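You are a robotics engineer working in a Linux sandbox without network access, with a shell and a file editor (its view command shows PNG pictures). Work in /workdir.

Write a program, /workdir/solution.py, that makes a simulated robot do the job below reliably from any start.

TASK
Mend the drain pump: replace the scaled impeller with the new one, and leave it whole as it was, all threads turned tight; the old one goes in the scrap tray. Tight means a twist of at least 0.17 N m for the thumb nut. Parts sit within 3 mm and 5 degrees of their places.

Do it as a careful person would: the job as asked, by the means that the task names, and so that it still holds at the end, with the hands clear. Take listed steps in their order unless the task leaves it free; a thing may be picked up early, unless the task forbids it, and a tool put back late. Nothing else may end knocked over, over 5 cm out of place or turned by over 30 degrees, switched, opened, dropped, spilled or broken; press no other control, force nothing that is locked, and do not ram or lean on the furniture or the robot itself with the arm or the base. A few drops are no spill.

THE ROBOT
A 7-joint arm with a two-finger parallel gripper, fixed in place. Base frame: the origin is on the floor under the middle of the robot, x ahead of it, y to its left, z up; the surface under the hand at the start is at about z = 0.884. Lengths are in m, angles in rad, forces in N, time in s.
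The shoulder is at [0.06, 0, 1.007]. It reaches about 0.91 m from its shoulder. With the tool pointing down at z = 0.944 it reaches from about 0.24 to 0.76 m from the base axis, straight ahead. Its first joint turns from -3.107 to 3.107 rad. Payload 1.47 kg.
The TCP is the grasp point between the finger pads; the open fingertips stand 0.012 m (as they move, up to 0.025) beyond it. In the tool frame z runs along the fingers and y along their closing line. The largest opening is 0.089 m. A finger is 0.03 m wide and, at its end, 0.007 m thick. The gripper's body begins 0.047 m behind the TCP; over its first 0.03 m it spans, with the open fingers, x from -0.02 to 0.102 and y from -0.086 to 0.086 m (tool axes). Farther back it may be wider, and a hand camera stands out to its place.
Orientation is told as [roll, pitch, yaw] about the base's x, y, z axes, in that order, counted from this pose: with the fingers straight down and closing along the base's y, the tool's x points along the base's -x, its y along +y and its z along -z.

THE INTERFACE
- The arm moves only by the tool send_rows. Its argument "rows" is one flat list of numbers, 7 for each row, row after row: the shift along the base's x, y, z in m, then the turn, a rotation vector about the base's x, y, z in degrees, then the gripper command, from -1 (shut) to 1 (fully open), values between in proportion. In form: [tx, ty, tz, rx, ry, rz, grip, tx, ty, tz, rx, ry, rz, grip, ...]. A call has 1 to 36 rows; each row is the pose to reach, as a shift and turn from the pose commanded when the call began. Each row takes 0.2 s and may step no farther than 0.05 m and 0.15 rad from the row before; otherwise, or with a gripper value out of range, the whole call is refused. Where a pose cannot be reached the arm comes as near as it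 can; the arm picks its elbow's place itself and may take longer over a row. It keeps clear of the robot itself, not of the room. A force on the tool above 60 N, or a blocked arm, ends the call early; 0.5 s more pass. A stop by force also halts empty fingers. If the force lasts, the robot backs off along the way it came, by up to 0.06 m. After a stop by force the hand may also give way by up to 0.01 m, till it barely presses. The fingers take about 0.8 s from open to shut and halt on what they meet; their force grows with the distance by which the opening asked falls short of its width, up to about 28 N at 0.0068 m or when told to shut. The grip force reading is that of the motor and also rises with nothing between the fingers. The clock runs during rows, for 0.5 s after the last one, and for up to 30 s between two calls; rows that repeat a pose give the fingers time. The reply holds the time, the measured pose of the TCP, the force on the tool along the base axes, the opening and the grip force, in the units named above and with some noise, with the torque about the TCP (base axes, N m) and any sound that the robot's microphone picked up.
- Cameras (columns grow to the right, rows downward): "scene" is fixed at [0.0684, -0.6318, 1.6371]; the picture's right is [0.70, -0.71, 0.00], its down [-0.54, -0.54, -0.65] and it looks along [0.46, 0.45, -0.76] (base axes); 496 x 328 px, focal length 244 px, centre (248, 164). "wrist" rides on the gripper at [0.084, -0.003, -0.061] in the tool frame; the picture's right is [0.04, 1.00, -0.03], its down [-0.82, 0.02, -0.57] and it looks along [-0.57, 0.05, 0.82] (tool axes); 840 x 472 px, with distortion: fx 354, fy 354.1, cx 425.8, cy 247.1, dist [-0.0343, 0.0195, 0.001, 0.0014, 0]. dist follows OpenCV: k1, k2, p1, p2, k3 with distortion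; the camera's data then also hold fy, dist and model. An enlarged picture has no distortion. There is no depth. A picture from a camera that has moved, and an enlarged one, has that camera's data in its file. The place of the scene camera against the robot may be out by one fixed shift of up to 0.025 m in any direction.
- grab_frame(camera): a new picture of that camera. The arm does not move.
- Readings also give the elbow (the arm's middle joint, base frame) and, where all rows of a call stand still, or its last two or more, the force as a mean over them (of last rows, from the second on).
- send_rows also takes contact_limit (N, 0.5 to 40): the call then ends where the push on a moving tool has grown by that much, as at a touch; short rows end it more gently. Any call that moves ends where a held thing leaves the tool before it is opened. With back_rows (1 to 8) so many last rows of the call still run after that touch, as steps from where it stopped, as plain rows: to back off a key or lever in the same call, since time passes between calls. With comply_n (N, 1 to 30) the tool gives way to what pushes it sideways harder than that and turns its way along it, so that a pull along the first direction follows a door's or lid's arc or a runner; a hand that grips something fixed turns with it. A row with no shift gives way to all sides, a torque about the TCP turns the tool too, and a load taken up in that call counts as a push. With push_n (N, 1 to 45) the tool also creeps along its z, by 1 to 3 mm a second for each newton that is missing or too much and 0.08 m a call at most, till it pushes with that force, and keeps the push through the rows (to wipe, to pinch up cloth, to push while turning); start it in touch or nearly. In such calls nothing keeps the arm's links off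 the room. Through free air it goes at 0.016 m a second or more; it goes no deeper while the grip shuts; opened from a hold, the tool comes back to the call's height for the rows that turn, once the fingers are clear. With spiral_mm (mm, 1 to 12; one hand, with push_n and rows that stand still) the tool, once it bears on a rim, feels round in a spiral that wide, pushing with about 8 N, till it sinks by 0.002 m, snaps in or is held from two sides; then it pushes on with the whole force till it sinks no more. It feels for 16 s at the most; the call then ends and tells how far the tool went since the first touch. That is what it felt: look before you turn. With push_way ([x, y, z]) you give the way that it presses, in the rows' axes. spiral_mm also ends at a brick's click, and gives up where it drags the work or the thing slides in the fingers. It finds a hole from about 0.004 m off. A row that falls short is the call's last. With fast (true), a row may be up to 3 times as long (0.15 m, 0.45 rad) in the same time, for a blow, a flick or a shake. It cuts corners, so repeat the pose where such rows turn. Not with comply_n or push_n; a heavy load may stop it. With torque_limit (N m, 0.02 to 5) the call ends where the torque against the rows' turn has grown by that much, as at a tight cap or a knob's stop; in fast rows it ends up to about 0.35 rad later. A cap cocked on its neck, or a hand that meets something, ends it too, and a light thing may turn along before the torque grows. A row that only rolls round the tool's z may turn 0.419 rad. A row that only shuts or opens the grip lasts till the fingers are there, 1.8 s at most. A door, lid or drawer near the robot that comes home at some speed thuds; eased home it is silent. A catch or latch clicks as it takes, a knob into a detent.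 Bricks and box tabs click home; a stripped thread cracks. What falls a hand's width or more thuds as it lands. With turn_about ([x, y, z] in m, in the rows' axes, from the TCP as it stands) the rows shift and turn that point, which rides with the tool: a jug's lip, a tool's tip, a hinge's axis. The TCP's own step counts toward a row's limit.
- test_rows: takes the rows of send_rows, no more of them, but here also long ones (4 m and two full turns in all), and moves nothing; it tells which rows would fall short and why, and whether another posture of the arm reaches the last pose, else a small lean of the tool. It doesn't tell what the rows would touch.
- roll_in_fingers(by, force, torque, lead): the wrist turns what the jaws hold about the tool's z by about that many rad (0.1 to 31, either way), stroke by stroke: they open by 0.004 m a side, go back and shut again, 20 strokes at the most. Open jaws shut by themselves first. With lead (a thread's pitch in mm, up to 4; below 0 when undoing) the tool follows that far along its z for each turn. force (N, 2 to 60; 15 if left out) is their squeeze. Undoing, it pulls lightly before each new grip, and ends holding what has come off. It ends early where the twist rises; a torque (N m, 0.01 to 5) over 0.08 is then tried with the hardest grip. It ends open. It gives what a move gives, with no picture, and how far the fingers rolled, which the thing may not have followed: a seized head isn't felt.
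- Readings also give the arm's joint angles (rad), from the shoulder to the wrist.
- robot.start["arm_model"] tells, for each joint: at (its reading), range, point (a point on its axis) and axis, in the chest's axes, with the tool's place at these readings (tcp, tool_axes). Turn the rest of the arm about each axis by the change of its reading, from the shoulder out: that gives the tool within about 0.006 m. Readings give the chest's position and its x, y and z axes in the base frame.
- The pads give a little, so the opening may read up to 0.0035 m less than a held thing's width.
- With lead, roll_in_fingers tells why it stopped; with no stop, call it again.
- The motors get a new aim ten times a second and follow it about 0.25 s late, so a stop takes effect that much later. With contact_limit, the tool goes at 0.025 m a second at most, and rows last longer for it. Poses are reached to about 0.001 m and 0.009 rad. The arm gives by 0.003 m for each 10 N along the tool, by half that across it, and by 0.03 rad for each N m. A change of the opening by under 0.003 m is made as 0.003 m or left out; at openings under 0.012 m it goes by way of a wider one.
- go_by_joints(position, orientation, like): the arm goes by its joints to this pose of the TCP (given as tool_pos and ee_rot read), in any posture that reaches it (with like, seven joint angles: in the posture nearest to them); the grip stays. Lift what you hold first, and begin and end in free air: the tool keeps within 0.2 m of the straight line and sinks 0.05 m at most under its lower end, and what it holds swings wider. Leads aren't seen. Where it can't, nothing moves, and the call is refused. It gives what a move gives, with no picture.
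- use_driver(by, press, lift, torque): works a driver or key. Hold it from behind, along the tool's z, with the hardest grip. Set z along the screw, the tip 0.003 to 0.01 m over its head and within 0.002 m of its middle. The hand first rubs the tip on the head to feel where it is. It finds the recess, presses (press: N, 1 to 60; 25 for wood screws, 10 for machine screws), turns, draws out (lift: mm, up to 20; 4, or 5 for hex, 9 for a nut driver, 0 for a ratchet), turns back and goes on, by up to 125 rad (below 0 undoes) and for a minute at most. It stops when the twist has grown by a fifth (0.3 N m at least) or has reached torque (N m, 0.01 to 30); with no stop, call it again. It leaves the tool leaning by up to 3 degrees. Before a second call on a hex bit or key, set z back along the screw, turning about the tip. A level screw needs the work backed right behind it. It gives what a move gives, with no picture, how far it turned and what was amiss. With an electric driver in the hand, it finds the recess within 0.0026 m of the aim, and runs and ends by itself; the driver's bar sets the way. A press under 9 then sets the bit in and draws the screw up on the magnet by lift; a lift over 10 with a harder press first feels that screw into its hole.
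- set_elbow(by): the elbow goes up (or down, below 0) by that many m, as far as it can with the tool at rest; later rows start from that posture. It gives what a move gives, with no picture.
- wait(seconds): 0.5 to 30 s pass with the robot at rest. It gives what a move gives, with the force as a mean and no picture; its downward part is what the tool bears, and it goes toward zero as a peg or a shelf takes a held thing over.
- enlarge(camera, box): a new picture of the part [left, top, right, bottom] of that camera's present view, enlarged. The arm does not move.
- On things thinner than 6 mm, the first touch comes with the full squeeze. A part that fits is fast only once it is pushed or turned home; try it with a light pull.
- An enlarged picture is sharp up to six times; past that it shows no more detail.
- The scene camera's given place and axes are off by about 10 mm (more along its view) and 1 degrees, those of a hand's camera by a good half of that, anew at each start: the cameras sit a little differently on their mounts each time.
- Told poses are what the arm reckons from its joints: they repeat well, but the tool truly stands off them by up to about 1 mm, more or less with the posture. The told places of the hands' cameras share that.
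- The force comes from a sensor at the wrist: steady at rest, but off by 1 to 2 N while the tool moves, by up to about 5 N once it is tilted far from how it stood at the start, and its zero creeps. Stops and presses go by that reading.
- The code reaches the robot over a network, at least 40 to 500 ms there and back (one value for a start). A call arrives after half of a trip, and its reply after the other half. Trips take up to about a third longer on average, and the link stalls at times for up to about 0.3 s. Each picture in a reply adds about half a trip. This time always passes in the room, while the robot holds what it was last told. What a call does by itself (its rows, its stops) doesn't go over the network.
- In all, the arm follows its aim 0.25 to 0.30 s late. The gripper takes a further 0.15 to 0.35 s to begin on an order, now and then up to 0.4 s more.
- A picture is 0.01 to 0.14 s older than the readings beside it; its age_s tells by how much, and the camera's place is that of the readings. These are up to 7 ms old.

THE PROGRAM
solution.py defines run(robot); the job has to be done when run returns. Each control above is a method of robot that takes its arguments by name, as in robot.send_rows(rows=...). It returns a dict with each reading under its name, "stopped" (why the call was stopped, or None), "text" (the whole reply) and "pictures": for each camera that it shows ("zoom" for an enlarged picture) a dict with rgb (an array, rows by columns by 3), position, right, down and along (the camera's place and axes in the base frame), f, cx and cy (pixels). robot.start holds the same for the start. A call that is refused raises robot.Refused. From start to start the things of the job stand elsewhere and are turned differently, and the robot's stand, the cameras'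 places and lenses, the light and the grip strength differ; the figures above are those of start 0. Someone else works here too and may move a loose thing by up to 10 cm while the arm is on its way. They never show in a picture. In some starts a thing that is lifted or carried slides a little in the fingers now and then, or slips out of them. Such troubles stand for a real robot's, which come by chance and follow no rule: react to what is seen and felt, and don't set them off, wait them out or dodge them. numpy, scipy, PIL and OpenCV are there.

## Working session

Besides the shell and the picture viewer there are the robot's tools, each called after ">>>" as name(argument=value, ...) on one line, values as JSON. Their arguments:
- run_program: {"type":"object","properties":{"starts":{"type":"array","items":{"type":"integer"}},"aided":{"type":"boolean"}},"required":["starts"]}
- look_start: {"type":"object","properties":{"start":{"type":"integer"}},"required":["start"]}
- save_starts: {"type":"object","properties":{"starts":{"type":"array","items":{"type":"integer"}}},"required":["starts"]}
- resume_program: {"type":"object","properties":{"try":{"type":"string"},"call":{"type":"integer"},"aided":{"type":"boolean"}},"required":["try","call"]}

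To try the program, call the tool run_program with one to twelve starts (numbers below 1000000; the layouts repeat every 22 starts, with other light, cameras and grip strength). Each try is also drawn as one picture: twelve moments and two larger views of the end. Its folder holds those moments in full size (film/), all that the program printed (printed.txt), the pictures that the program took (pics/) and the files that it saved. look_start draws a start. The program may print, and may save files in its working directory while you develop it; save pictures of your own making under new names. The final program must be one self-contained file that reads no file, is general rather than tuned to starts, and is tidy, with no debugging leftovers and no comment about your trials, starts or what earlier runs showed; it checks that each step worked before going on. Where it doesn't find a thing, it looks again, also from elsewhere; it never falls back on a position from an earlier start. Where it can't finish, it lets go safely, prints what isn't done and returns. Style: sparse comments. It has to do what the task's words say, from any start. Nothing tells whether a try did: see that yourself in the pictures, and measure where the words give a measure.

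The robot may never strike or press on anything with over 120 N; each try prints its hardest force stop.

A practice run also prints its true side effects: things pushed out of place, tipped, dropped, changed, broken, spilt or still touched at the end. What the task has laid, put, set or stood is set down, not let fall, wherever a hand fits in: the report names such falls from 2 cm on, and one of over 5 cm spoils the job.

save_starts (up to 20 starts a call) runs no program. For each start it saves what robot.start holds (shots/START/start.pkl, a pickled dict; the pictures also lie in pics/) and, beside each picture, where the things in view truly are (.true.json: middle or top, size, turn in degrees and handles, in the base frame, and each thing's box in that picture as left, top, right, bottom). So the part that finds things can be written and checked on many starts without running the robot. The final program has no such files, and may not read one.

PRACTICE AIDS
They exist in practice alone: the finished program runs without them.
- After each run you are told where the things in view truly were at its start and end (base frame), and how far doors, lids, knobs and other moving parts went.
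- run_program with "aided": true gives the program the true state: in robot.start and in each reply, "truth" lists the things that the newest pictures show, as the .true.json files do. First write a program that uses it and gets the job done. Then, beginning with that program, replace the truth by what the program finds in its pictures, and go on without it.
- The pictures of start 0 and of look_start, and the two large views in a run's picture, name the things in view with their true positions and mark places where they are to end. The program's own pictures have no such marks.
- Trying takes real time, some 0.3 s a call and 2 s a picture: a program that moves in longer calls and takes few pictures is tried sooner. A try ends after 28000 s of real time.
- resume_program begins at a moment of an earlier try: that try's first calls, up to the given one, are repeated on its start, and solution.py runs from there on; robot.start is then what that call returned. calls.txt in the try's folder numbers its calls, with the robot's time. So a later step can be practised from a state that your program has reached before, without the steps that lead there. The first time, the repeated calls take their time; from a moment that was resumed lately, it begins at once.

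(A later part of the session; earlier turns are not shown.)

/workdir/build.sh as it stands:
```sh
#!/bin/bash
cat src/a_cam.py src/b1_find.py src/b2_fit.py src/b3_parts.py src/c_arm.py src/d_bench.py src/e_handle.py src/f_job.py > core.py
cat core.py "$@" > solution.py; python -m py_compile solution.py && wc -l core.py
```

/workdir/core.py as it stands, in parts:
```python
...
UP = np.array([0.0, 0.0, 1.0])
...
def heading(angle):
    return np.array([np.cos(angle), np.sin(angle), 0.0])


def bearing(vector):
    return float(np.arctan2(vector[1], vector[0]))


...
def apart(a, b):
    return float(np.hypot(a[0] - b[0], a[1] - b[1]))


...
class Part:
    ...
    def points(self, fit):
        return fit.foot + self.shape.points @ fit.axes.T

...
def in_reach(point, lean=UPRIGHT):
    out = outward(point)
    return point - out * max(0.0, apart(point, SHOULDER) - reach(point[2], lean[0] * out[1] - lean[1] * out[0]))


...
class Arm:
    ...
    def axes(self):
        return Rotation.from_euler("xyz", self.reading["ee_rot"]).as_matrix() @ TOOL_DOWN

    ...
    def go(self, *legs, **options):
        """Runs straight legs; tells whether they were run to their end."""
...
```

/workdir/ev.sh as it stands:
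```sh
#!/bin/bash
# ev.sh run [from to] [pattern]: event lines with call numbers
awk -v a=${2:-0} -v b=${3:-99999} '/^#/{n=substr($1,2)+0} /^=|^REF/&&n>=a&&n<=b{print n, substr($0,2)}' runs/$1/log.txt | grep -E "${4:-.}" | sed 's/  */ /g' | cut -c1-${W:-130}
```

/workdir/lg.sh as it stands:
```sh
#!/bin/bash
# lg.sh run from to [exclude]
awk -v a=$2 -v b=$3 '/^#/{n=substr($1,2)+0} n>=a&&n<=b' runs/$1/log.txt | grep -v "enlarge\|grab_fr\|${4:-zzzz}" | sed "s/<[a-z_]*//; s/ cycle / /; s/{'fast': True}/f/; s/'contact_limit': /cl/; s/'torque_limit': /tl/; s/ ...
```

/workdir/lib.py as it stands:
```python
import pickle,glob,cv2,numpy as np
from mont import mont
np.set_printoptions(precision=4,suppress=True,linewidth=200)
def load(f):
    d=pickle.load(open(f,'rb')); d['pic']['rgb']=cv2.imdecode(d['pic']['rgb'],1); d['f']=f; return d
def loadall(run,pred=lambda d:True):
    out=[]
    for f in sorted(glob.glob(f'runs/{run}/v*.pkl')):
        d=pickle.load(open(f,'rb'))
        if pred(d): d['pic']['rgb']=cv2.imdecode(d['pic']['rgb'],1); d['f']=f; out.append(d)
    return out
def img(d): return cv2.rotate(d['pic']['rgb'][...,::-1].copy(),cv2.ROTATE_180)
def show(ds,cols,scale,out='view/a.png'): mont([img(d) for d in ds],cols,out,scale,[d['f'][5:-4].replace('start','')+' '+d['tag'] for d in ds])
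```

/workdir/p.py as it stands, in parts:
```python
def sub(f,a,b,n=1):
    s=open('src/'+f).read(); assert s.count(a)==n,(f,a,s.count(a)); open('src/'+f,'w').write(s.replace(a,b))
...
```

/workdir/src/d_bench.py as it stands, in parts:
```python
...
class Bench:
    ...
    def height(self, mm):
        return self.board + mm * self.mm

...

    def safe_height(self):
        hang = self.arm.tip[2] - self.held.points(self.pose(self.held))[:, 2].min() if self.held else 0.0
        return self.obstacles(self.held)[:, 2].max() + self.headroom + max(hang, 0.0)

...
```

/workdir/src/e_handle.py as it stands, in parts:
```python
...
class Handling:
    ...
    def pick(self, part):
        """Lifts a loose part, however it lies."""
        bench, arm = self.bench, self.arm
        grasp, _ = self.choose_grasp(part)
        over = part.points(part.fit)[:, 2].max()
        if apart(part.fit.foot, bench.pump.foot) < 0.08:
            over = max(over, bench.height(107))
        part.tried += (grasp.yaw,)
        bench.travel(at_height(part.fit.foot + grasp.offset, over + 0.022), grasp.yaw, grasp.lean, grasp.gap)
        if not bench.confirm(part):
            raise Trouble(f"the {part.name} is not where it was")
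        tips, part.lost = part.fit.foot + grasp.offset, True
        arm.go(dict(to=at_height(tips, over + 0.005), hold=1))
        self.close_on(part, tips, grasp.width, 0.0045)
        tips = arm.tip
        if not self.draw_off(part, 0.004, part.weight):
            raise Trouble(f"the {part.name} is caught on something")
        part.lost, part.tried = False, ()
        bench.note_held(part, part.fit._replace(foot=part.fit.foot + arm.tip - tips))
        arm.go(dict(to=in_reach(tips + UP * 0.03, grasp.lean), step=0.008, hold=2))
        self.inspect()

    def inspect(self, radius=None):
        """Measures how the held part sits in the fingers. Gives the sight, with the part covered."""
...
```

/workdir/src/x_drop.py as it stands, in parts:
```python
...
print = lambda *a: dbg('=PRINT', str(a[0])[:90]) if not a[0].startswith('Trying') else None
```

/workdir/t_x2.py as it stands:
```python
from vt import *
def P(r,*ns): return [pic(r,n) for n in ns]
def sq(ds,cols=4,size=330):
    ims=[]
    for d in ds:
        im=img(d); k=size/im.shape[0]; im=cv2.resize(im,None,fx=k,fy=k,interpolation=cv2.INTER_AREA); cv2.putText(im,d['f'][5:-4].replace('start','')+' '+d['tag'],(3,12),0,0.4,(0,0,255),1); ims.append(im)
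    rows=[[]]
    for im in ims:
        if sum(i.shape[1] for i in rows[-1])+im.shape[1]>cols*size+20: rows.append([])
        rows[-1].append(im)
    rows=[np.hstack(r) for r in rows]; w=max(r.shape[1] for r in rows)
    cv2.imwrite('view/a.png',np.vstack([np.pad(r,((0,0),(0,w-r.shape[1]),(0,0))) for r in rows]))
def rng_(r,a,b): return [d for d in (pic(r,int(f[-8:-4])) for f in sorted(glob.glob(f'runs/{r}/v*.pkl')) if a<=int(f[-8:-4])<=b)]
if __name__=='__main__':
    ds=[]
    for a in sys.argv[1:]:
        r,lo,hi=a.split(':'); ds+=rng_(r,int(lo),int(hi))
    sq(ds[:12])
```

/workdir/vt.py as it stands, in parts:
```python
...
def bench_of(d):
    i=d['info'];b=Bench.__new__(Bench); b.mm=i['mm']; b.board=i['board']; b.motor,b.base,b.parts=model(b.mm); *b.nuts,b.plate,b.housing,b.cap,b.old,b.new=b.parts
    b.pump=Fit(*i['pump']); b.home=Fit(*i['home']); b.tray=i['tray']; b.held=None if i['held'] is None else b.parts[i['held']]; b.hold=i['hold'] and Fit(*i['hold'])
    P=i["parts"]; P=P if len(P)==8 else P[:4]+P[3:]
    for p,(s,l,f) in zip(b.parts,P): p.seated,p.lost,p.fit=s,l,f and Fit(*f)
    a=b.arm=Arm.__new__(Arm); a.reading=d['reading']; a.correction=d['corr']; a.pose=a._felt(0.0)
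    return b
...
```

>>> run_program(starts=[127,129,133,134,135,136,137,138,139,140], aided=true)

```text
start 127: the program ran to its end; ended at 1009 s after 454 calls; force stops 0; side effects: none; picture: runs/024_start127/film.png
truly, at the start (base frame, m): new impeller middle [0.441, -0.252, 0.892], turned -160.0 degrees; pump housing middle [0.556, -0.24, 0.959], turned -115.0 degrees; clamp plate middle [0.58, -0.251, 0.972], turned -115.0 degrees; thumb nut middle [0.607, -0.263, 0.981], turned 122.0 degrees; thumb nut middle [0.57, -0.21, 0.981], turned -8.0 degrees; thumb nut middle [0.543, -0.269, 0.981], turned -49.0 degrees; pump scrap top [0.486, -0.447, 0.887], turned -22.0 degrees; pump motor middle [0.573, -0.248, 0.93], turned -115.0 degrees
truly, at the end (base frame, m): new impeller middle [0.441, -0.252, 0.892], turned -160.0 degrees; pump housing middle [0.334, -0.124, 0.903], turned -115.0 degrees; clamp plate middle [0.622, -0.079, 0.891], turned 22.0 degrees; shaft cap middle [0.496, -0.002, 0.881], turned 134.0 degrees; thumb nut middle [0.457, -0.064, 0.887], turned 147.0 degrees; thumb nut middle [0.527, -0.236, 0.902], turned -168.0 degrees; thumb nut middle [0.34, -0.255, 0.887], turned -47.0 degrees; scaled impeller middle [0.484, -0.441, 0.896], turned 143.0 degrees; pump scrap top [0.487, -0.448, 0.887], turned -22.0 degrees; pump motor middle [0.574, -0.246, 0.93], turned -114.0 degrees; pump parts board middle [0.561, -0.253, 0.878], turned -121.0 degrees; scrap tray middle [0.487, -0.448, 0.895], turned -22.0 degrees
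truly, parts that move: lantern battery lid turns from 0 (shut) to 85 (open) degrees: -0 at the start, -0 to -0 on the way, -0 at the end; lantern switch turns from 0 (shut) to 60 (open) degrees: -0 at the start, -0 to -0 on the way, -0 at the end

start 129: the program ran to its end; ended at 1138 s after 578 calls; force stops 0; side effects: none; picture: runs/024_start129/film.png
truly, at the start (base frame, m): new impeller middle [0.551, -0.441, 0.889], turned -98.0 degrees; pump housing middle [0.403, -0.472, 0.953], turned -120.0 degrees; clamp plate middle [0.425, -0.485, 0.966], turned -120.0 degrees; thumb nut middle [0.45, -0.499, 0.975], turned -170.0 degrees; thumb nut middle [0.419, -0.444, 0.975], turned -78.0 degrees; thumb nut middle [0.387, -0.499, 0.976], turned 58.0 degrees; pump scrap top [0.309, -0.664, 0.884], turned -43.0 degrees; rechargeable battery middle [0.647, -0.145, 0.882], turned -87.0 degrees; rechargeable battery middle [0.649, -0.177, 0.882], turned -87.0 degrees
truly, at the end (base frame, m): pump housing middle [0.403, -0.474, 0.953], turned -120.0 degrees; clamp plate middle [0.425, -0.487, 0.966], turned -120.0 degrees; shaft cap middle [0.418, -0.482, 0.954], turned 157.0 degrees; thumb nut middle [0.45, -0.5, 0.979], turned -140.0 degrees; thumb nut middle [0.418, -0.446, 0.979], turned 0.0 degrees; thumb nut middle [0.386, -0.5, 0.979], turned -28.0 degrees; scaled impeller middle [0.31, -0.659, 0.893], turned 124.0 degrees; pump scrap top [0.309, -0.664, 0.884], turned -43.0 degrees; pump motor middle [0.418, -0.482, 0.926], turned -120.0 degrees; pump parts board middle [0.415, -0.502, 0.875], turned -137.0 degrees
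truly, parts that move: lantern battery lid turns from 0 (shut) to 85 (open) degrees: -0 at the start, -0 to -0 on the way, -0 at the end; lantern switch turns from 0 (shut) to 60 (open) degrees: -0 at the start, -0 to -0 on the way, -0 at the end

start 133: the program ran to its end; ended at 1008 s after 524 calls; force stops 0; side effects: none; picture: runs/024_start133/film.png
truly, at the start (base frame, m): new impeller middle [0.458, -0.529, 0.892], turned 20.0 degrees; pump housing middle [0.311, -0.551, 0.957], turned -160.0 degrees; clamp plate middle [0.32, -0.575, 0.97], turned -160.0 degrees; thumb nut middle [0.33, -0.602, 0.979], turned -20.0 degrees; thumb nut middle [0.341, -0.539, 0.979], turned -160.0 degrees; thumb nut middle [0.281, -0.561, 0.979], turned -160.0 degrees; pump scrap top [0.171, -0.707, 0.887], turned 39.0 degrees; rechargeable battery middle [0.573, -0.358, 0.885], turned -151.0 degrees; rechargeable battery middle [0.601, -0.342, 0.885], turned -151.0 degrees; battery tray middle [0.615, -0.334, 0.882], turned -151.0 degrees; rechargeable battery middle [0.628, -0.326, 0.885], turned -151.0 degrees; rechargeable battery middle [0.656, -0.311, 0.885], turned -151.0 degrees; pump motor middle [0.317, -0.568, 0.929], turned -160.0 degrees; pump parts board middle [0.319, -0.589, 0.879], turned -149.0 degrees
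truly, at the end (base frame, m): pump housing middle [0.306, -0.544, 0.957], turned -159.0 degrees; clamp plate middle [0.316, -0.568, 0.97], turned -159.0 degrees; thumb nut middle [0.326, -0.595, 0.983], turned -101.0 degrees; thumb nut middle [0.336, -0.532, 0.983], turned 107.0 degrees; thumb nut middle [0.277, -0.555, 0.983], turned 30.0 degrees; scaled impeller middle [0.172, -0.705, 0.896], turned 113.0 degrees; pump scrap top [0.17, -0.708, 0.887], turned 39.0 degrees; pump motor middle [0.313, -0.56, 0.929], turned -159.0 degrees; pump parts board middle [0.319, -0.59, 0.879], turned -149.0 degrees
truly, parts that move: lantern battery lid turns from 0 (shut) to 85 (open) degrees: -0 at the start, -0 to -0 on the way, -0 at the end; battery tester test button slides from 0 (shut) to 3 (open) mm: -0 at the start, -0 to -0 on the way, -0 at the end

start 134: the program ran to its end; ended at 1276 s after 632 calls; force stops 0; side effects: none; picture: runs/024_start134/film.png
truly, at the start (base frame, m): new impeller middle [0.436, -0.494, 0.901], turned 153.0 degrees; pump housing middle [0.274, -0.492, 0.966], turned -154.0 degrees; clamp plate middle [0.286, -0.515, 0.979], turned -154.0 degrees; thumb nut middle [0.299, -0.542, 0.988], turned -38.0 degrees; thumb nut middle [0.303, -0.478, 0.988], turned -154.0 degrees; thumb nut middle [0.245, -0.506, 0.988], turned -154.0 degrees; pump scrap top [0.153, -0.685, 0.895], turned 120.0 degrees; pump motor middle [0.282, -0.509, 0.938], turned -154.0 degrees; rechargeable battery middle [0.571, -0.273, 0.893], turned -132.0 degrees; rechargeable battery middle [0.593, -0.249, 0.893], turned -132.0 degrees; battery tray middle [0.604, -0.238, 0.89], turned -132.0 degrees; pump parts board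 middle [0.275, -0.53, 0.887], turned -149.0 degrees; rechargeable battery middle [0.614, -0.226, 0.893], turned -132.0 degrees
truly, at the end (base frame, m): pump housing middle [0.275, -0.492, 0.966], turned -154.0 degrees; clamp plate middle [0.286, -0.516, 0.979], turned -154.0 degrees; thumb nut middle [0.299, -0.542, 0.992], turned -175.0 degrees; thumb nut middle [0.303, -0.478, 0.992], turned -169.0 degrees; thumb nut middle [0.246, -0.506, 0.992], turned 26.0 degrees; scaled impeller middle [0.154, -0.681, 0.905], turned 106.0 degrees; pump scrap top [0.153, -0.686, 0.895], turned 120.0 degrees; pump motor middle [0.283, -0.508, 0.938], turned -153.0 degrees; pump parts board middle [0.275, -0.531, 0.887], turned -149.0 degrees
truly, parts that move: lantern battery lid turns from 0 (shut) to 85 (open) degrees: -0 at the start, -0 to -0 on the way, -0 at the end; lantern switch turns from 0 (shut) to 60 (open) degrees: -0 at the start, -0 to -0 on the way, -0 at the end; battery tester test button slides from 0 (shut) to 3 (open) mm: -0 at the start, -0 to -0 on the way, -0 at the end

start 135: the program ran to its end; ended at 1776 s after 657 calls; force stops 0; side effects: none; picture: runs/024_start135/film.png
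truly, at the start (base frame, m): new impeller middle [0.213, 0.554, 0.902], turned 36.0 degrees; pump housing middle [0.34, 0.544, 0.966], turned -53.0 degrees; clamp plate middle [0.36, 0.559, 0.979], turned -53.0 degrees; thumb nut middle [0.383, 0.576, 0.988], turned 92.0 degrees; thumb nut middle [0.321, 0.569, 0.987], turned -53.0 degrees; thumb nut middle [0.358, 0.518, 0.987], turned -53.0 degrees; pump scrap top [0.524, 0.488, 0.896], turned 136.0 degrees
truly, at the end (base frame, m): new impeller middle [0.213, 0.554, 0.902], turned 36.0 degrees; pump housing middle [0.332, 0.531, 0.966], turned -52.0 degrees; clamp plate middle [0.352, 0.547, 0.979], turned -52.0 degrees; thumb nut middle [0.302, 0.354, 0.894], turned 83.0 degrees; thumb nut middle [0.351, 0.506, 0.987], turned -52.0 degrees; pump scrap top [0.524, 0.488, 0.896], turned 136.0 degrees; pump motor middle [0.346, 0.543, 0.939], turned -52.0 degrees; pump parts board middle [0.353, 0.576, 0.888], turned -44.0 degrees; scrap tray middle [0.524, 0.488, 0.905], turned 136.0 degrees
truly, parts that move: lantern switch turns from 0 (shut) to 60 (open) degrees: -0 at the start, -0 to -0 on the way, -0 at the end; lantern battery lid turns from 0 (shut) to 85 (open) degrees: -0 at the start, -0 to -0 on the way, -0 at the end

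start 136: the program ran to its end; ended at 1312 s after 693 calls; force stops 0; side effects: none; picture: runs/024_start136/film.png
truly, at the start (base frame, m): new impeller middle [0.583, -0.258, 0.889], turned -177.0 degrees; pump housing middle [0.483, -0.355, 0.953], turned -135.0 degrees; clamp plate middle [0.501, -0.373, 0.966], turned -135.0 degrees; thumb nut middle [0.521, -0.393, 0.974], turned -135.0 degrees; thumb nut middle [0.505, -0.332, 0.975], turned -5.0 degrees; thumb nut middle [0.461, -0.377, 0.975], turned -80.0 degrees; pump scrap top [0.382, -0.539, 0.883], turned -43.0 degrees
truly, at the end (base frame, m): pump housing middle [0.484, -0.355, 0.953], turned -135.0 degrees; clamp plate middle [0.501, -0.373, 0.966], turned -135.0 degrees; thumb nut middle [0.522, -0.393, 0.978], turned -20.0 degrees; thumb nut middle [0.505, -0.332, 0.978], turned 1.0 degrees; thumb nut middle [0.461, -0.377, 0.978], turned 11.0 degrees; scaled impeller middle [0.383, -0.534, 0.893], turned 128.0 degrees; pump scrap top [0.383, -0.539, 0.883], turned -43.0 degrees; pump motor middle [0.496, -0.367, 0.926], turned -135.0 degrees; pump parts board middle [0.481, -0.371, 0.875], turned -132.0 degrees
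truly, parts that move: peg drawer slides from 0 (shut) to 400 (open) mm: 0 at the start, 0 to 0 on the way, 0 at the end; lantern battery lid turns from 0 (shut) to 85 (open) degrees: -0 at the start, -0 to -0 on the way, -0 at the end; lantern switch turns from 0 (shut) to 60 (open) degrees: -0 at the start, -0 to -0 on the way, -0 at the end; battery drawer slides from 0 (shut) to 400 (open) mm: 66.9 at the start, 66.9 to 66.9 on the way, 66.9 at the end

start 137: the program ran to its end; ended at 1058 s after 567 calls; force stops 0; side effects: none; picture: runs/024_start137/film.png
truly, at the start (base frame, m): new impeller middle [0.493, -0.498, 0.907], turned 94.0 degrees; pump housing middle [0.348, -0.519, 0.971], turned -144.0 degrees; clamp plate middle [0.363, -0.54, 0.984], turned -144.0 degrees; thumb nut middle [0.38, -0.563, 0.993], turned -144.0 degrees; thumb nut middle [0.374, -0.5, 0.993], turned -144.0 degrees; thumb nut middle [0.323, -0.537, 0.994], turned 76.0 degrees; pump scrap top [0.235, -0.688, 0.901], turned 37.0 degrees; pump motor middle [0.359, -0.534, 0.944], turned -144.0 degrees; pump parts board middle [0.37, -0.534, 0.893], turned -149.0 degrees; scrap tray middle [0.235, -0.688, 0.91], turned 37.0 degrees
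truly, at the end (base frame, m): pump housing middle [0.348, -0.519, 0.971], turned -143.0 degrees; clamp plate middle [0.364, -0.54, 0.984], turned -143.0 degrees; thumb nut middle [0.381, -0.563, 0.996], turned -113.0 degrees; thumb nut middle [0.374, -0.5, 0.996], turned -96.0 degrees; thumb nut middle [0.323, -0.538, 0.996], turned -101.0 degrees; scaled impeller middle [0.236, -0.684, 0.911], turned 113.0 degrees; pump scrap top [0.235, -0.688, 0.901], turned 37.0 degrees; pump motor middle [0.36, -0.534, 0.944], turned -143.0 degrees; pump parts board middle [0.37, -0.534, 0.893], turned -149.0 degrees
truly, parts that move: lantern battery lid turns from 0 (shut) to 85 (open) degrees: -0 at the start, -0 to -0 on the way, -0 at the end; lantern switch turns from 0 (shut) to 60 (open) degrees: -0 at the start, -0 to -0 on the way, -0 at the end

start 138: the program ran to its end; ended at 1102 s after 573 calls; force stops 0; side effects: none; picture: runs/024_start138/film.png
truly, at the start (base frame, m): new impeller middle [0.434, -0.381, 0.908], turned 173.0 degrees; pump housing middle [0.479, -0.452, 0.976], turned -154.0 degrees; clamp plate middle [0.49, -0.476, 0.99], turned -154.0 degrees; thumb nut middle [0.504, -0.504, 0.999], turned -154.0 degrees; thumb nut middle [0.508, -0.437, 0.999], turned 90.0 degrees; thumb nut middle [0.449, -0.466, 0.999], turned -36.0 degrees; pump scrap top [0.328, -0.614, 0.902], turned -56.0 degrees; pump motor middle [0.487, -0.469, 0.947], turned -154.0 degrees; pump parts board middle [0.49, -0.464, 0.894], turned -146.0 degrees; scrap tray middle [0.328, -0.614, 0.911], turned -56.0 degrees
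truly, at the end (base frame, m): pump housing middle [0.46, -0.428, 0.976], turned -153.0 degrees; clamp plate middle [0.472, -0.452, 0.99], turned -153.0 degrees; thumb nut middle [0.486, -0.478, 1.003], turned 98.0 degrees; thumb nut middle [0.489, -0.411, 1.003], turned 165.0 degrees; thumb nut middle [0.43, -0.442, 1.003], turned -110.0 degrees; scaled impeller middle [0.33, -0.608, 0.912], turned 121.0 degrees; pump scrap top [0.329, -0.614, 0.902], turned -56.0 degrees; pump motor middle [0.468, -0.444, 0.947], turned -153.0 degrees; pump parts board middle [0.49, -0.465, 0.894], turned -146.0 degrees; scrap tray middle [0.329, -0.614, 0.911], turned -56.0 degrees
truly, parts that move: peg drawer slides from 0 (shut) to 400 (open) mm: 0 at the start, 0 to 0 on the way, 0 at the end; lantern battery lid turns from 0 (shut) to 85 (open) degrees: -0 at the start, -0 to -0 on the way, -0 at the end; lantern switch turns from 0 (shut) to 60 (open) degrees: -0 at the start, -0 to -0 on the way, -0 at the end; button drawer slides from 0 (shut) to 400 (open) mm: 27.1 at the start, 27.1 to 27.1 on the way, 27.1 at the end; battery tester test button slides from 0 (shut) to 3 (open) mm: -0 at the start, -0 to -0 on the way, -0 at the end

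start 139: the program ran to its end; ended at 1472 s after 698 calls; force stops 0; side effects: none; picture: runs/024_start139/film.png
truly, at the start (base frame, m): new impeller middle [0.635, -0.128, 0.89], turned 12.0 degrees; pump housing middle [0.567, -0.229, 0.955], turned -117.0 degrees; clamp plate middle [0.59, -0.24, 0.968], turned -117.0 degrees; thumb nut middle [0.616, -0.253, 0.976], turned -117.0 degrees; thumb nut middle [0.581, -0.2, 0.977], turned -33.0 degrees; thumb nut middle [0.552, -0.257, 0.976], turned -117.0 degrees; pump scrap top [0.616, -0.431, 0.885], turned -105.0 degrees
truly, at the end (base frame, m): pump housing middle [0.571, -0.23, 0.955], turned -115.0 degrees; clamp plate middle [0.594, -0.241, 0.968], turned -114.0 degrees; thumb nut middle [0.621, -0.253, 0.98], turned -176.0 degrees; thumb nut middle [0.584, -0.201, 0.98], turned 101.0 degrees; thumb nut middle [0.558, -0.259, 0.98], turned -100.0 degrees; scaled impeller middle [0.613, -0.426, 0.894], turned 151.0 degrees; pump scrap top [0.616, -0.431, 0.885], turned -105.0 degrees; pump motor middle [0.587, -0.238, 0.927], turned -114.0 degrees; pump parts board middle [0.595, -0.218, 0.876], turned -103.0 degrees
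truly, parts that move: lantern switch turns from 0 (shut) to 60 (open) degrees: -0 at the start, -0 to -0 on the way, -0 at the end; lantern battery lid turns from 0 (shut) to 85 (open) degrees: -0 at the start, -0 to -0 on the way, -0 at the end

start 140: the program ran to its end; ended at 1518 s after 663 calls; force stops 0; side effects: none; picture: runs/024_start140/film.png
truly, at the start (base frame, m): new impeller middle [0.633, -0.088, 0.898], turned -40.0 degrees; pump housing middle [0.546, -0.21, 0.964], turned -128.0 degrees; clamp plate middle [0.567, -0.226, 0.977], turned -128.0 degrees; thumb nut middle [0.59, -0.244, 0.987], turned 57.0 degrees; thumb nut middle [0.566, -0.184, 0.986], turned -69.0 degrees; thumb nut middle [0.526, -0.235, 0.986], turned -128.0 degrees; pump scrap top [0.472, -0.416, 0.893], turned 51.0 degrees; scrap tray middle [0.472, -0.416, 0.901], turned 51.0 degrees; face flannel middle [0.257, -0.597, 0.883], its own corners [[0.245, -0.454, 0.883], [0.117, -0.604, 0.883], [0.267, -0.734, 0.883], [0.395, -0.583, 0.883]], 100% lying open; pump motor middle [0.561, -0.221, 0.936], turned -128.0 degrees; pump parts board middle [0.549, -0.239, 0.885], turned -127.0 degrees; dosing cup middle [0.578, -0.497, 0.913], turned -127.0 degrees
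truly, at the end (base frame, m): pump housing middle [0.547, -0.211, 0.964], turned -128.0 degrees; clamp plate middle [0.567, -0.228, 0.977], turned -129.0 degrees; thumb nut middle [0.59, -0.245, 0.99], turned -55.0 degrees; thumb nut middle [0.567, -0.186, 0.99], turned -116.0 degrees; thumb nut middle [0.527, -0.236, 0.99], turned 29.0 degrees; scaled impeller middle [0.473, -0.411, 0.902], turned 146.0 degrees; pump scrap top [0.473, -0.416, 0.893], turned 51.0 degrees; pump motor middle [0.561, -0.223, 0.936], turned -128.0 degrees; pump parts board middle [0.55, -0.239, 0.885], turned -127.0 degrees; scrap tray middle [0.473, -0.416, 0.901], turned 51.0 degrees
truly, parts that move: lantern switch turns from 0 (shut) to 60 (open) degrees: -0 at the start, -0 to -0 on the way, -0 at the end; lantern battery lid turns from 0 (shut) to 85 (open) degrees: -0 at the start, -0 to -0 on the way, -0 at the end
```

```bash
cd /workdir; for s in 127 129 133 134 135 136 137 138 139 140; do echo -n "$s drops $(grep -c '=DROP [a-z]' runs/024_start$s/log.txt) "; ./ev.sh 024_start$s 0 2000 "PRINT|CRASH"; done; echo; ./ev.sh 024_start127 0 2000 "DROP|TROUBLE|CROSS|STEP|GRASP" | tail -32; echo; ./ev.sh 024_start135 0 2000 "DROP|TROUBLE|CROSS|STEP|GRASP" | head -24
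```

```text
127 drops 3 452 PRINT Giving up: the thumb nut is not where it was. Not done: clear the motor of loose parts; fi
129 drops 5 575 PRINT The pump is mended.
133 drops 1 521 PRINT The pump is mended.
134 drops 2 629 PRINT The pump is mended.
135 drops 2 655 PRINT Giving up: the thumb nut is not to be seen. Not done: take off the thumb nut; take off the
136 drops 6 690 PRINT The pump is mended.
137 drops 3 565 PRINT The pump is mended.
138 drops 2 570 PRINT The pump is mended.
139 drops 2 695 PRINT The pump is mended.
140 drops 5 660 PRINT The pump is mended.

236 CROSS pump hous 0.43 [574.8 -248.0 929.8] y-26.8 t0.0 at [0 0 76] true d[-17 9 -1] t0
252 STEP remove shaft cap
264 DROP shaft cap at [-41 46 111]
265 TROUBLE the hand was stopped on its way (the held thing left the tool)
273 CROSS shaft cap 0.66 [389.6 13.5 880.2] y-141.4 t84.7 at [-279 153 -2] true d[0 0 -1] t90
273 GRASP [-0.0121 -0.0091 -0.0037] roll 2.54 [-0. 0.] w 12.8 gap 22.8 cost 0.08 room 20.9
273 GRASP [-0.0121 -0.0091 -0.0037] roll 2.54 [-0. 0.] w 12.8 gap 22.8 cost 0.08 room 20.9
291 STEP scrap scaled impeller
316 STEP clear_motor 
319 GRASP [-0.0111 -0.0019 -0.0254] roll 2.50 [-0. 0.] w 23.9 gap 33.9 cost 0.87 room -7.5
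324 TROUBLE the fingers do not get round the thumb nut
338 CROSS thumb nut 0.61 [527.1 -236.1 917.3] y-180.0 t178.0 at [-47 -10 20] true d[0 0 -2] t180
338 GRASP [ 0.001 0.0071 -0.0254] roll -2.00 [ 0. -0.] w 23.9 gap 33.9 cost 0.43 room -14.8
343 TROUBLE the fingers do not get round the thumb nut
357 CROSS thumb nut 0.57 [527.3 -236.0 916.4] y180.0 t178.6 at [-47 -10 19] true d[-1 0 -1] t180
357 GRASP [ 0.0041 0.0061 -0.0254] roll -1.50 [ 0. -0.] w 23.9 gap 33.9 cost 0.43 room -15.8
359 TROUBLE the thumb nut is not where it was
374 CROSS thumb nut 0.57 [527.0 -236.0 916.7] y180.0 t178.5 at [-47 -10 19] true d[0 0 -1] t180
374 GRASP [-0.0037 -0.0054 -0.0254] roll 1.75 [-0. 0.] w 23.9 gap 33.9 cost 0.44 room -16.3
379 TROUBLE the fingers do not get round the thumb nut
393 CROSS thumb nut 0.57 [527.2 -235.8 916.1] y180.0 t178.5 at [-47 -10 19] true d[-1 0 -1] t180
393 GRASP [-0.0113 -0.002 -0.0254] roll 2.50 [-0. 0.] w 23.9 gap 33.9 cost 1.37 room -7.7
398 TROUBLE the fingers do not get round the thumb nut
412 CROSS thumb nut 0.58 [527.1 -236.2 916.2] y180.0 t178.7 at [-47 -10 19] true d[0 0 -1] t180
412 GRASP [-0.0026 0.0064 -0.0254] roll -2.50 [0. 0.] w 23.9 gap 33.9 cost 0.42 room -17.0
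417 TROUBLE the fingers do not get round the thumb nut
431 CROSS thumb nut 0.61 [527.3 -236.1 916.8] y180.0 t178.8 at [-47 -10 19] true d[-1 0 -1] t180
431 GRASP [-0.0006 -0.0069 -0.0254] roll 1.25 [-0. 0.] w 23.9 gap 33.9 cost 0.44 room -16.4
436 TROUBLE the fingers do not get round the thumb nut
450 CROSS thumb nut 0.61 [527.4 -235.9 916.4] y180.0 t178.6 at [-47 -10 19] true d[-1 0 -1] t180
450 GRASP [ 0.0065 0.0035 -0.0254] roll -1.00 [ 0. -0.] w 23.9 gap 33.9 cost 0.44 room -16.8
452 TROUBLE the thumb nut is not where it was

17 STEP seek new impeller
26 CROSS new impel 0.68 [214.1 553.4 891.8] y0.0 t0.0 at [-113 82 8] true d[-1 1 1] t0
26 STEP remove thumb nut
78 DROP thumb nut at [-2 -93 141]
79 TROUBLE the hand was stopped on its way (the held thing left the tool)
93 CROSS thumb nut 0.58 [423.8 451.2 899.9] y3.2 t76.8 at [12 -129 10] true d[-1 0 0] t76
93 GRASP [ 0.0118 -0.0045 -0. ] roll -0.32 [ 0.187 -0.071] w 26.0 gap 36.0 cost 0.59 room 7.2
93 GRASP [ 0.0118 -0.0045 -0. ] roll -0.32 [ 0.187 -0.071] w 26.0 gap 36.0 cost 0.59 room 7.2
110 STEP remove thumb nut
169 DROP thumb nut at [-19 -28 140]
170 TROUBLE the hand was stopped on its way (the held thing left the tool)
184 CROSS thumb nut 0.17 [388.0 518.8 922.3] y38.4 t118.6 at [18 -55 23] true d[-44 -4 71] t0
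186 CROSS thumb nut 0.26 [371.2 507.1 909.2] y-120.9 t74.4 at [-14 -43 20] true d[-10 7 74] t0
203 CROSS thumb nut 0.20 [386.6 496.2 937.0] y29.6 t70.8 at [15 -60 48] true d[-45 2 46] t0
228 CROSS thumb nut 0.15 [365.9 486.0 901.8] y1.1 t22.9 at [-15 -52 21] true d[-16 15 73] t0
230 CROSS thumb nut 0.19 [383.1 526.3 904.6] y133.0 t92.1 at [18 -47 11] true d[-39 -10 83] t0
238 CROSS thumb nut 0.14 [348.9 496.2 915.6] y-58.8 t74.7 at [-28 -50 26] true d[-3 21 68] t0
238 TROUBLE the thumb nut is not to be seen
251 CROSS thumb nut 0.02 [293.9 351.6 902.8] y-41.2 t45.2 at [-158 -128 19] true d[3 10 -18] t76
253 CROSS thumb nut 0.22 [371.1 507.0 909.2] y-121.0 t74.3 at [-14 -42 20] true d[-10 7 74] t0
263 CROSS thumb nut 0.13 [347.7 485.7 938.6] y47.0 t39.2 at [-39 -39 56] true d[11 19 38] t0
272 CROSS thumb nut 0.20 [385.9 496.5 936.7] y30.2 t70.9 at [15 -59 48] true d[-44 2 46] t0
274 CROSS thumb nut 0.10 [300.0 528.9 932.8] y32.1 t40.9 at [-45 9 50] true d[46 -16 44] t0
299 CROSS thumb nut 0.19 [383.0 526.1 903.7] y138.7 t91.7 at [17 -47 10] true d[-39 -9 84] t0
```

```bash
cd /workdir && ./ev.sh 024_start127 0 236 "DROP|CROSS" | head -5; ./lg.sh 024_start127 319 324; python t_x2.py 024_start127:338:338 024_start127:321:321 024_start127:340:340 024_start135:184:184 024_start135:186:186 024_start135:228:228 && echo ok
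```

```text
26 CROSS new impel 0.69 [440.9 -252.2 883.9] y0.0 t0.0 at [-118 -61 9] true d[0 0 -1] t0
128 DROP thumb nut at [-105 -28 146]
143 CROSS thumb nut 0.59 [526.9 -236.1 916.8] y180.0 t178.1 at [-47 -9 19] true d[0 0 -1] t180
221 DROP pump housing at [0 0 114]
236 CROSS pump hous 0.43 [574.8 -248.0 929.8] y-26.8 t0.0 at [0 0 76] true d[-17 9 -1] t0
=GRASP [-0.0111 -0.0019 -0.0254] roll 2.50 [-0. 0.] w 23.9 gap 33.9 cost 0.87 room -7.5
#320 t717 get_to f p 515.7 -238.0 1013.8 y0.18 M -0.1 -0.2 -0.2 Tz -0.01 o 33.9 g0
=CONFIRM thumb nut True 0.64 [527.2 -235.7 916.8] y180.0 t178.1 floor 33.3
#322 t719 pick p 516.4 -237.8 997.8 y0.18 F -0.3 0.0 -0.1 Tz 0.00 o 33.9 g0
#323 t723 lower {cl3.0} p 516.0 -238.1 929.6 y0.18 F -0.6 0.0 0.5 Tz -0.01 o 33.9 g0 STOP19
#324 t725 lower p 516.0 -238.1 929.6 y0.18 M -0.8 0.2 2.0 Tz -0.02 o 33.9 g1
=TROUBLE the fingers do not get round the thumb nut
ok
```

View /workdir/view/a.png

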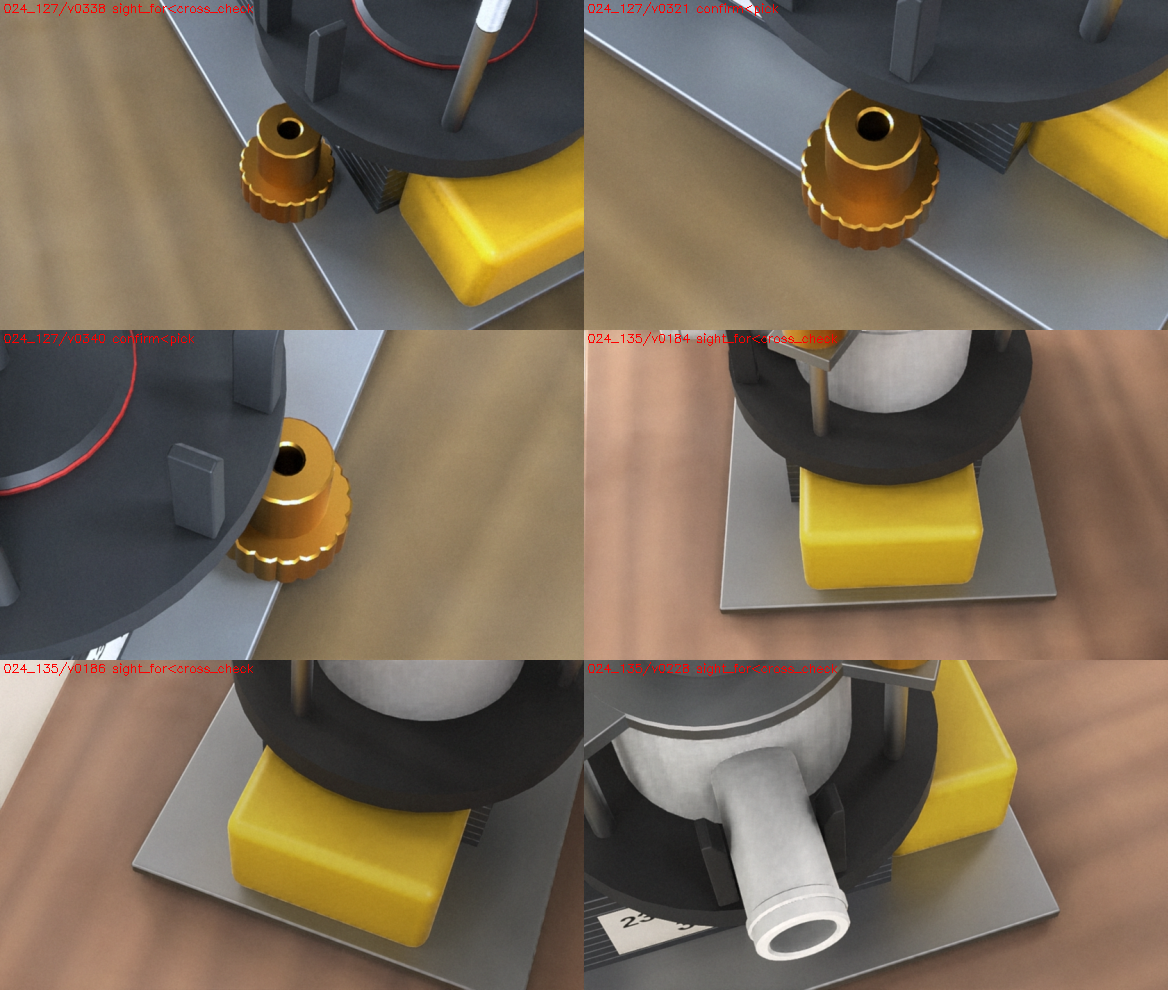

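```bash
cd /workdir && python - <<'EOF'
from vt import *
seen=set()
for d in loadall('024_start135'):
    n=int(d['f'][-8:-4])
    if 170<n<240:
        b=bench_of(d)
        T=tuple(tuple((1e3*b.pump.axes.T@(np.array(t['centre'])-b.pump.foot)).round(-1).astype(int).tolist())+(t['tilt'],) for t in d['truth'] or [] if t['name']=='thumb nut')
        if 'views' in d['tag'] or len(T)>2: print(n,d['tag'],T)
EOF
./lg.sh 024_start135 166 172; python t_x2.py 024_start135:174:174 024_start135:188:188 024_start135:196:196 024_start135:205:205 024_start135:213:213 024_start135:221:221
```

```text
174 survey ((-150, -120, 0, 76), (-670, -40, -840, 90), (-20, -30, 90, 0))
176 views<seek ((-150, -120, 0, 76), (-670, -40, -840, 90), (-20, -30, 90, 0))
177 sight_for<glimpse ((-150, -120, 0, 76), (-670, -40, -840, 90), (-20, -30, 90, 0))
178 sight_for<glimpse ((-150, -120, 0, 76), (-670, -40, -840, 90), (-20, -30, 90, 0))
179 sight_for<glimpse ((-150, -120, 0, 76), (-670, -40, -840, 90), (-20, -30, 90, 0))
180 sight_for<glimpse ((-150, -120, 0, 76), (-670, -40, -840, 90), (-20, -30, 90, 0))
181 sight_for<glimpse ((-150, -120, 0, 76), (-670, -40, -840, 90), (-20, -30, 90, 0))
182 sight_for<glimpse ((-150, -120, 0, 76), (-670, -40, -840, 90), (-20, -30, 90, 0))
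184 sight_for<cross_check ((-150, -120, 0, 76), (-670, -40, -840, 90), (-20, -30, 90, 0))
186 sight_for<cross_check ((-150, -120, 0, 76), (-670, -40, -840, 90), (-20, -30, 90, 0))
188 views<seek ((-150, -120, 0, 76), (-670, -40, -840, 90), (-20, -30, 90, 0))
189 sight_for<glimpse ((-150, -120, 0, 76), (-670, -40, -840, 90), (-20, -30, 90, 0))
190 sight_for<glimpse ((-150, -120, 0, 76), (-670, -40, -840, 90), (-20, -30, 90, 0))
191 sight_for<glimpse ((-150, -120, 0, 76), (-670, -40, -840, 90), (-20, -30, 90, 0))
192 sight_for<glimpse ((-150, -120, 0, 76), (-670, -40, -840, 90), (-20, -30, 90, 0))
193 sight_for<glimpse ((-150, -120, 0, 76), (-670, -40, -840, 90), (-20, -30, 90, 0))
194 sight_for<glimpse ((-150, -120, 0, 76), (-670, -40, -840, 90), (-20, -30, 90, 0))
196 views<seek ((-150, -120, 0, 76), (-670, -40, -840, 90), (-20, -30, 90, 0))
197 sight_for<glimpse ((-150, -120, 0, 76), (-670, -40, -840, 90), (-20, -30, 90, 0))
198 sight_for<glimpse ((-150, -120, 0, 76), (-670, -40, -840, 90), (-20, -30, 90, 0))
199 sight_for<glimpse ((-150, -120, 0, 76), (-670, -40, -840, 90), (-20, -30, 90, 0))
200 sight_for<glimpse ((-150, -120, 0, 76), (-670, -40, -840, 90), (-20, -30, 90, 0))
201 sight_for<glimpse ((-150, -120, 0, 76), (-670, -40, -840, 90), (-20, -30, 90, 0))
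203 sight_for<cross_check ((-150, -120, 0, 76), (-670, -40, -840, 90), (-20, -30, 90, 0))
205 views<seek ((-150, -120, 0, 76), (-670, -40, -840, 90), (-20, -30, 90, 0))
206 sight_for<glimpse ((-150, -120, 0, 76), (-670, -40, -840, 90), (-20, -30, 90, 0))
207 sight_for<glimpse ((-150, -120, 0, 76), (-670, -40, -840, 90), (-20, -30, 90, 0))
208 sight_for<glimpse ((-150, -120, 0, 76), (-670, -40, -840, 90), (-20, -30, 90, 0))
209 sight_for<glimpse ((-150, -120, 0, 76), (-670, -40, -840, 90), (-20, -30, 90, 0))
210 sight_for<glimpse ((-150, -120, 0, 76), (-670, -40, -840, 90), (-20, -30, 90, 0))
211 sight_for<glimpse ((-150, -120, 0, 76), (-670, -40, -840, 90), (-20, -30, 90, 0))
213 views<seek ((-150, -120, 0, 76), (-670, -40, -840, 90), (-20, -30, 90, 0))
214 sight_for<glimpse ((-150, -120, 0, 76), (-670, -40, -840, 90), (-20, -30, 90, 0))
215 sight_for<glimpse ((-150, -120, 0, 76), (-670, -40, -840, 90), (-20, -30, 90, 0))
216 sight_for<glimpse ((-150, -120, 0, 76), (-670, -40, -840, 90), (-20, -30, 90, 0))
217 sight_for<glimpse ((-150, -120, 0, 76), (-670, -40, -840, 90), (-20, -30, 90, 0))
218 sight_for<glimpse ((-150, -120, 0, 76), (-670, -40, -840, 90), (-20, -30, 90, 0))
220 views<seek ((-150, -120, 0, 76), (-670, -40, -840, 90), (-20, -30, 90, 0))
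221 sight_for<glimpse ((-150, -120, 0, 76), (-670, -40, -840, 90), (-20, -30, 90, 0))
222 sight_for<glimpse ((-150, -120, 0, 76), (-670, -40, -840, 90), (-20, -30, 90, 0))
223 sight_for<glimpse ((-150, -120, 0, 76), (-670, -40, -840, 90), (-20, -30, 90, 0))
224 sight_for<glimpse ((-150, -120, 0, 76), (-670, -40, -840, 90), (-20, -30, 90, 0))
225 sight_for<glimpse ((-150, -120, 0, 76), (-670, -40, -840, 90), (-20, -30, 90, 0))
226 sight_for<glimpse ((-150, -120, 0, 76), (-670, -40, -840, 90), (-20, -30, 90, 0))
228 sight_for<cross_check ((-150, -120, 0, 76), (-670, -40, -840, 90), (-20, -30, 90, 0))
230 sight_for<cross_check ((-150, -120, 0, 76), (-670, -40, -840, 90), (-20, -30, 90, 0))
232 views<seek ((-150, -120, 0, 76), (-670, -40, -840, 90), (-20, -30, 90, 0))
233 sight_for<glimpse ((-150, -120, 0, 76), (-670, -40, -840, 90), (-20, -30, 90, 0))
234 sight_for<glimpse ((-150, -120, 0, 76), (-670, -40, -840, 90), (-20, -30, 90, 0))
235 sight_for<glimpse ((-150, -120, 0, 76), (-670, -40, -840, 90), (-20, -30, 90, 0))
236 sight_for<glimpse ((-150, -120, 0, 76), (-670, -40, -840, 90), (-20, -30, 90, 0))
238 sight_for<cross_check ((-150, -120, 0, 76), (-670, -40, -840, 90), (-20, -30, 90, 0))
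#166 t402 spin {'fast': True, tl0.13} p 313.7 555.9 997.0 y0.60 F -0.5 0.1 1.8 Tz 0.00 o 24.5 g28
#167 t405 draw_off p 313.5 555.7 999.1 y0.60 M -0.1 -0.1 -0.5 Tz -0.01 o 24.5 g27
#168 t407 lift_clear p 313.6 555.9 1017.2 y0.60 M -0.2 -0.2 -0.2 Tz 0.00 o 24.5 g28
=HOLD thumb nut 0.58 [-0.2 0.1 19.1] y176.9 t179.6
=PUMP True 0.64 [-7.9 -11.7 0.0] y1.2 t0.0
=DROP thumb nut at [-19 -28 140]
#170 t412 get_to f p 418.9 409.6 1023.5 y0.22 F -0.3 -0.1 0.0 Tz 0.00 o 0.0 g20 heard: thud, thud
=TROUBLE the hand was stopped on its way (the held thing left the tool)
#171 t413 let_go p 418.8 409.8 1023.6 y0.22 F 0.0 0.0 0.1 Tz 0.00 o 0.0 g20
#172 t418 get_to f p 241.9 342.9 1168.8 y1.47 M -0.3 -0.2 0.2 Tz 0.00 o 88.7 g0
```

View /workdir/view/a.png

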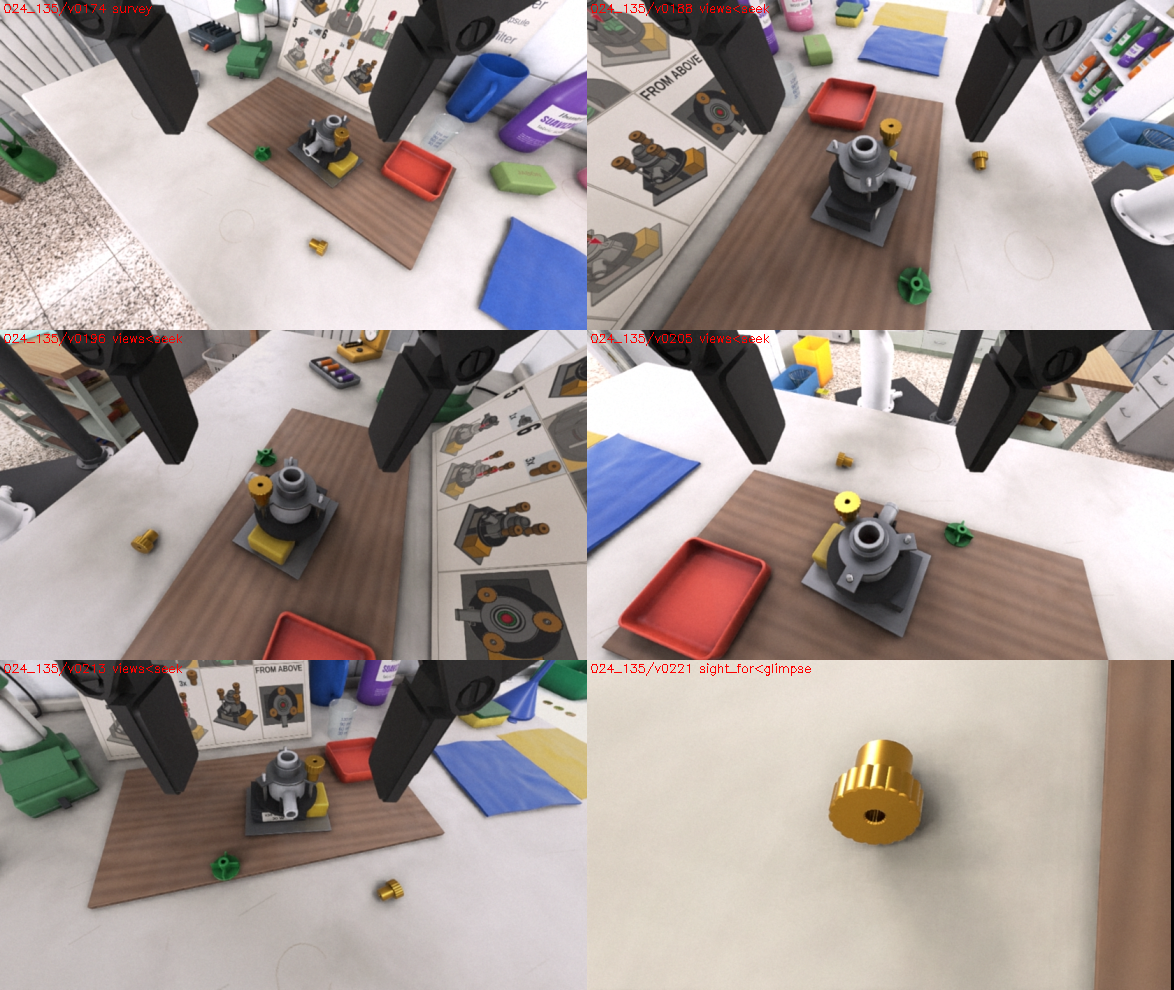

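```bash
cd /workdir && python - <<'EOF'
from p import *
sub('e_handle.py','''        arm.go(dict(to=in_reach(tips + UP * 0.03, grasp.lean), step=0.008, hold=2))
        self.inspect()
''','''        aside = bench.out_from_under(part.points(part.fit))
        arm.go(dict(to=arm.aim + aside, step=0.004),
               dict(to=in_reach(tips + aside + UP * 0.03, grasp.lean), step=0.008, hold=2))
        self.inspect()
''')
sub('d_bench.py','''    def safe_height(self):
''','''    def out_from_under(self, points):
        """The shift that takes these points out from under the motor's rim."""
        covered = self.motor.radius + 0.002 - min(apart(point, self.pump.foot) for point in points)
        low = points[:, 2].max() < self.height(40)
        return low * max(covered, 0) * heading(bearing(points.mean(0) - self.pump.foot))

    def safe_height(self):
''')
EOF
./build.sh src/dbg.py; timeout 250 python fuzz2.py 2 2>&1 | tail -3 | cut -c1-160; grep -c CRASH log.txt; for s in 129 133 134 136 137 138 139 140; do ./ev.sh 024_start$s 0 2000 "TROUBLE"; done | cut -d' ' -f3- | sort | uniq -c | sort -rn
```

```text
1795 core.py
(0, 'The pump is mended.') 1
(0.01, 'The pump is mended.') 1
[]
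0
     13 the hand was stopped on its way (the held thing left the tool)
      4 the thumb nut is not where it was
      4 the thumb nut has left the fingers
      4 the pump housing has left the fingers
      4 the clamp plate clings to the housing
      3 the scaled impeller has left the fingers
      2 the clamp plate has left the fingers
      1 the shaft cap has left the fingers
      1 the pump housing is not where it was
      1 the new impeller is not where it was
      1 the hand was stopped on its way (stopped in row 18: the held thing left the tool; the commanded pose is now the measur
```

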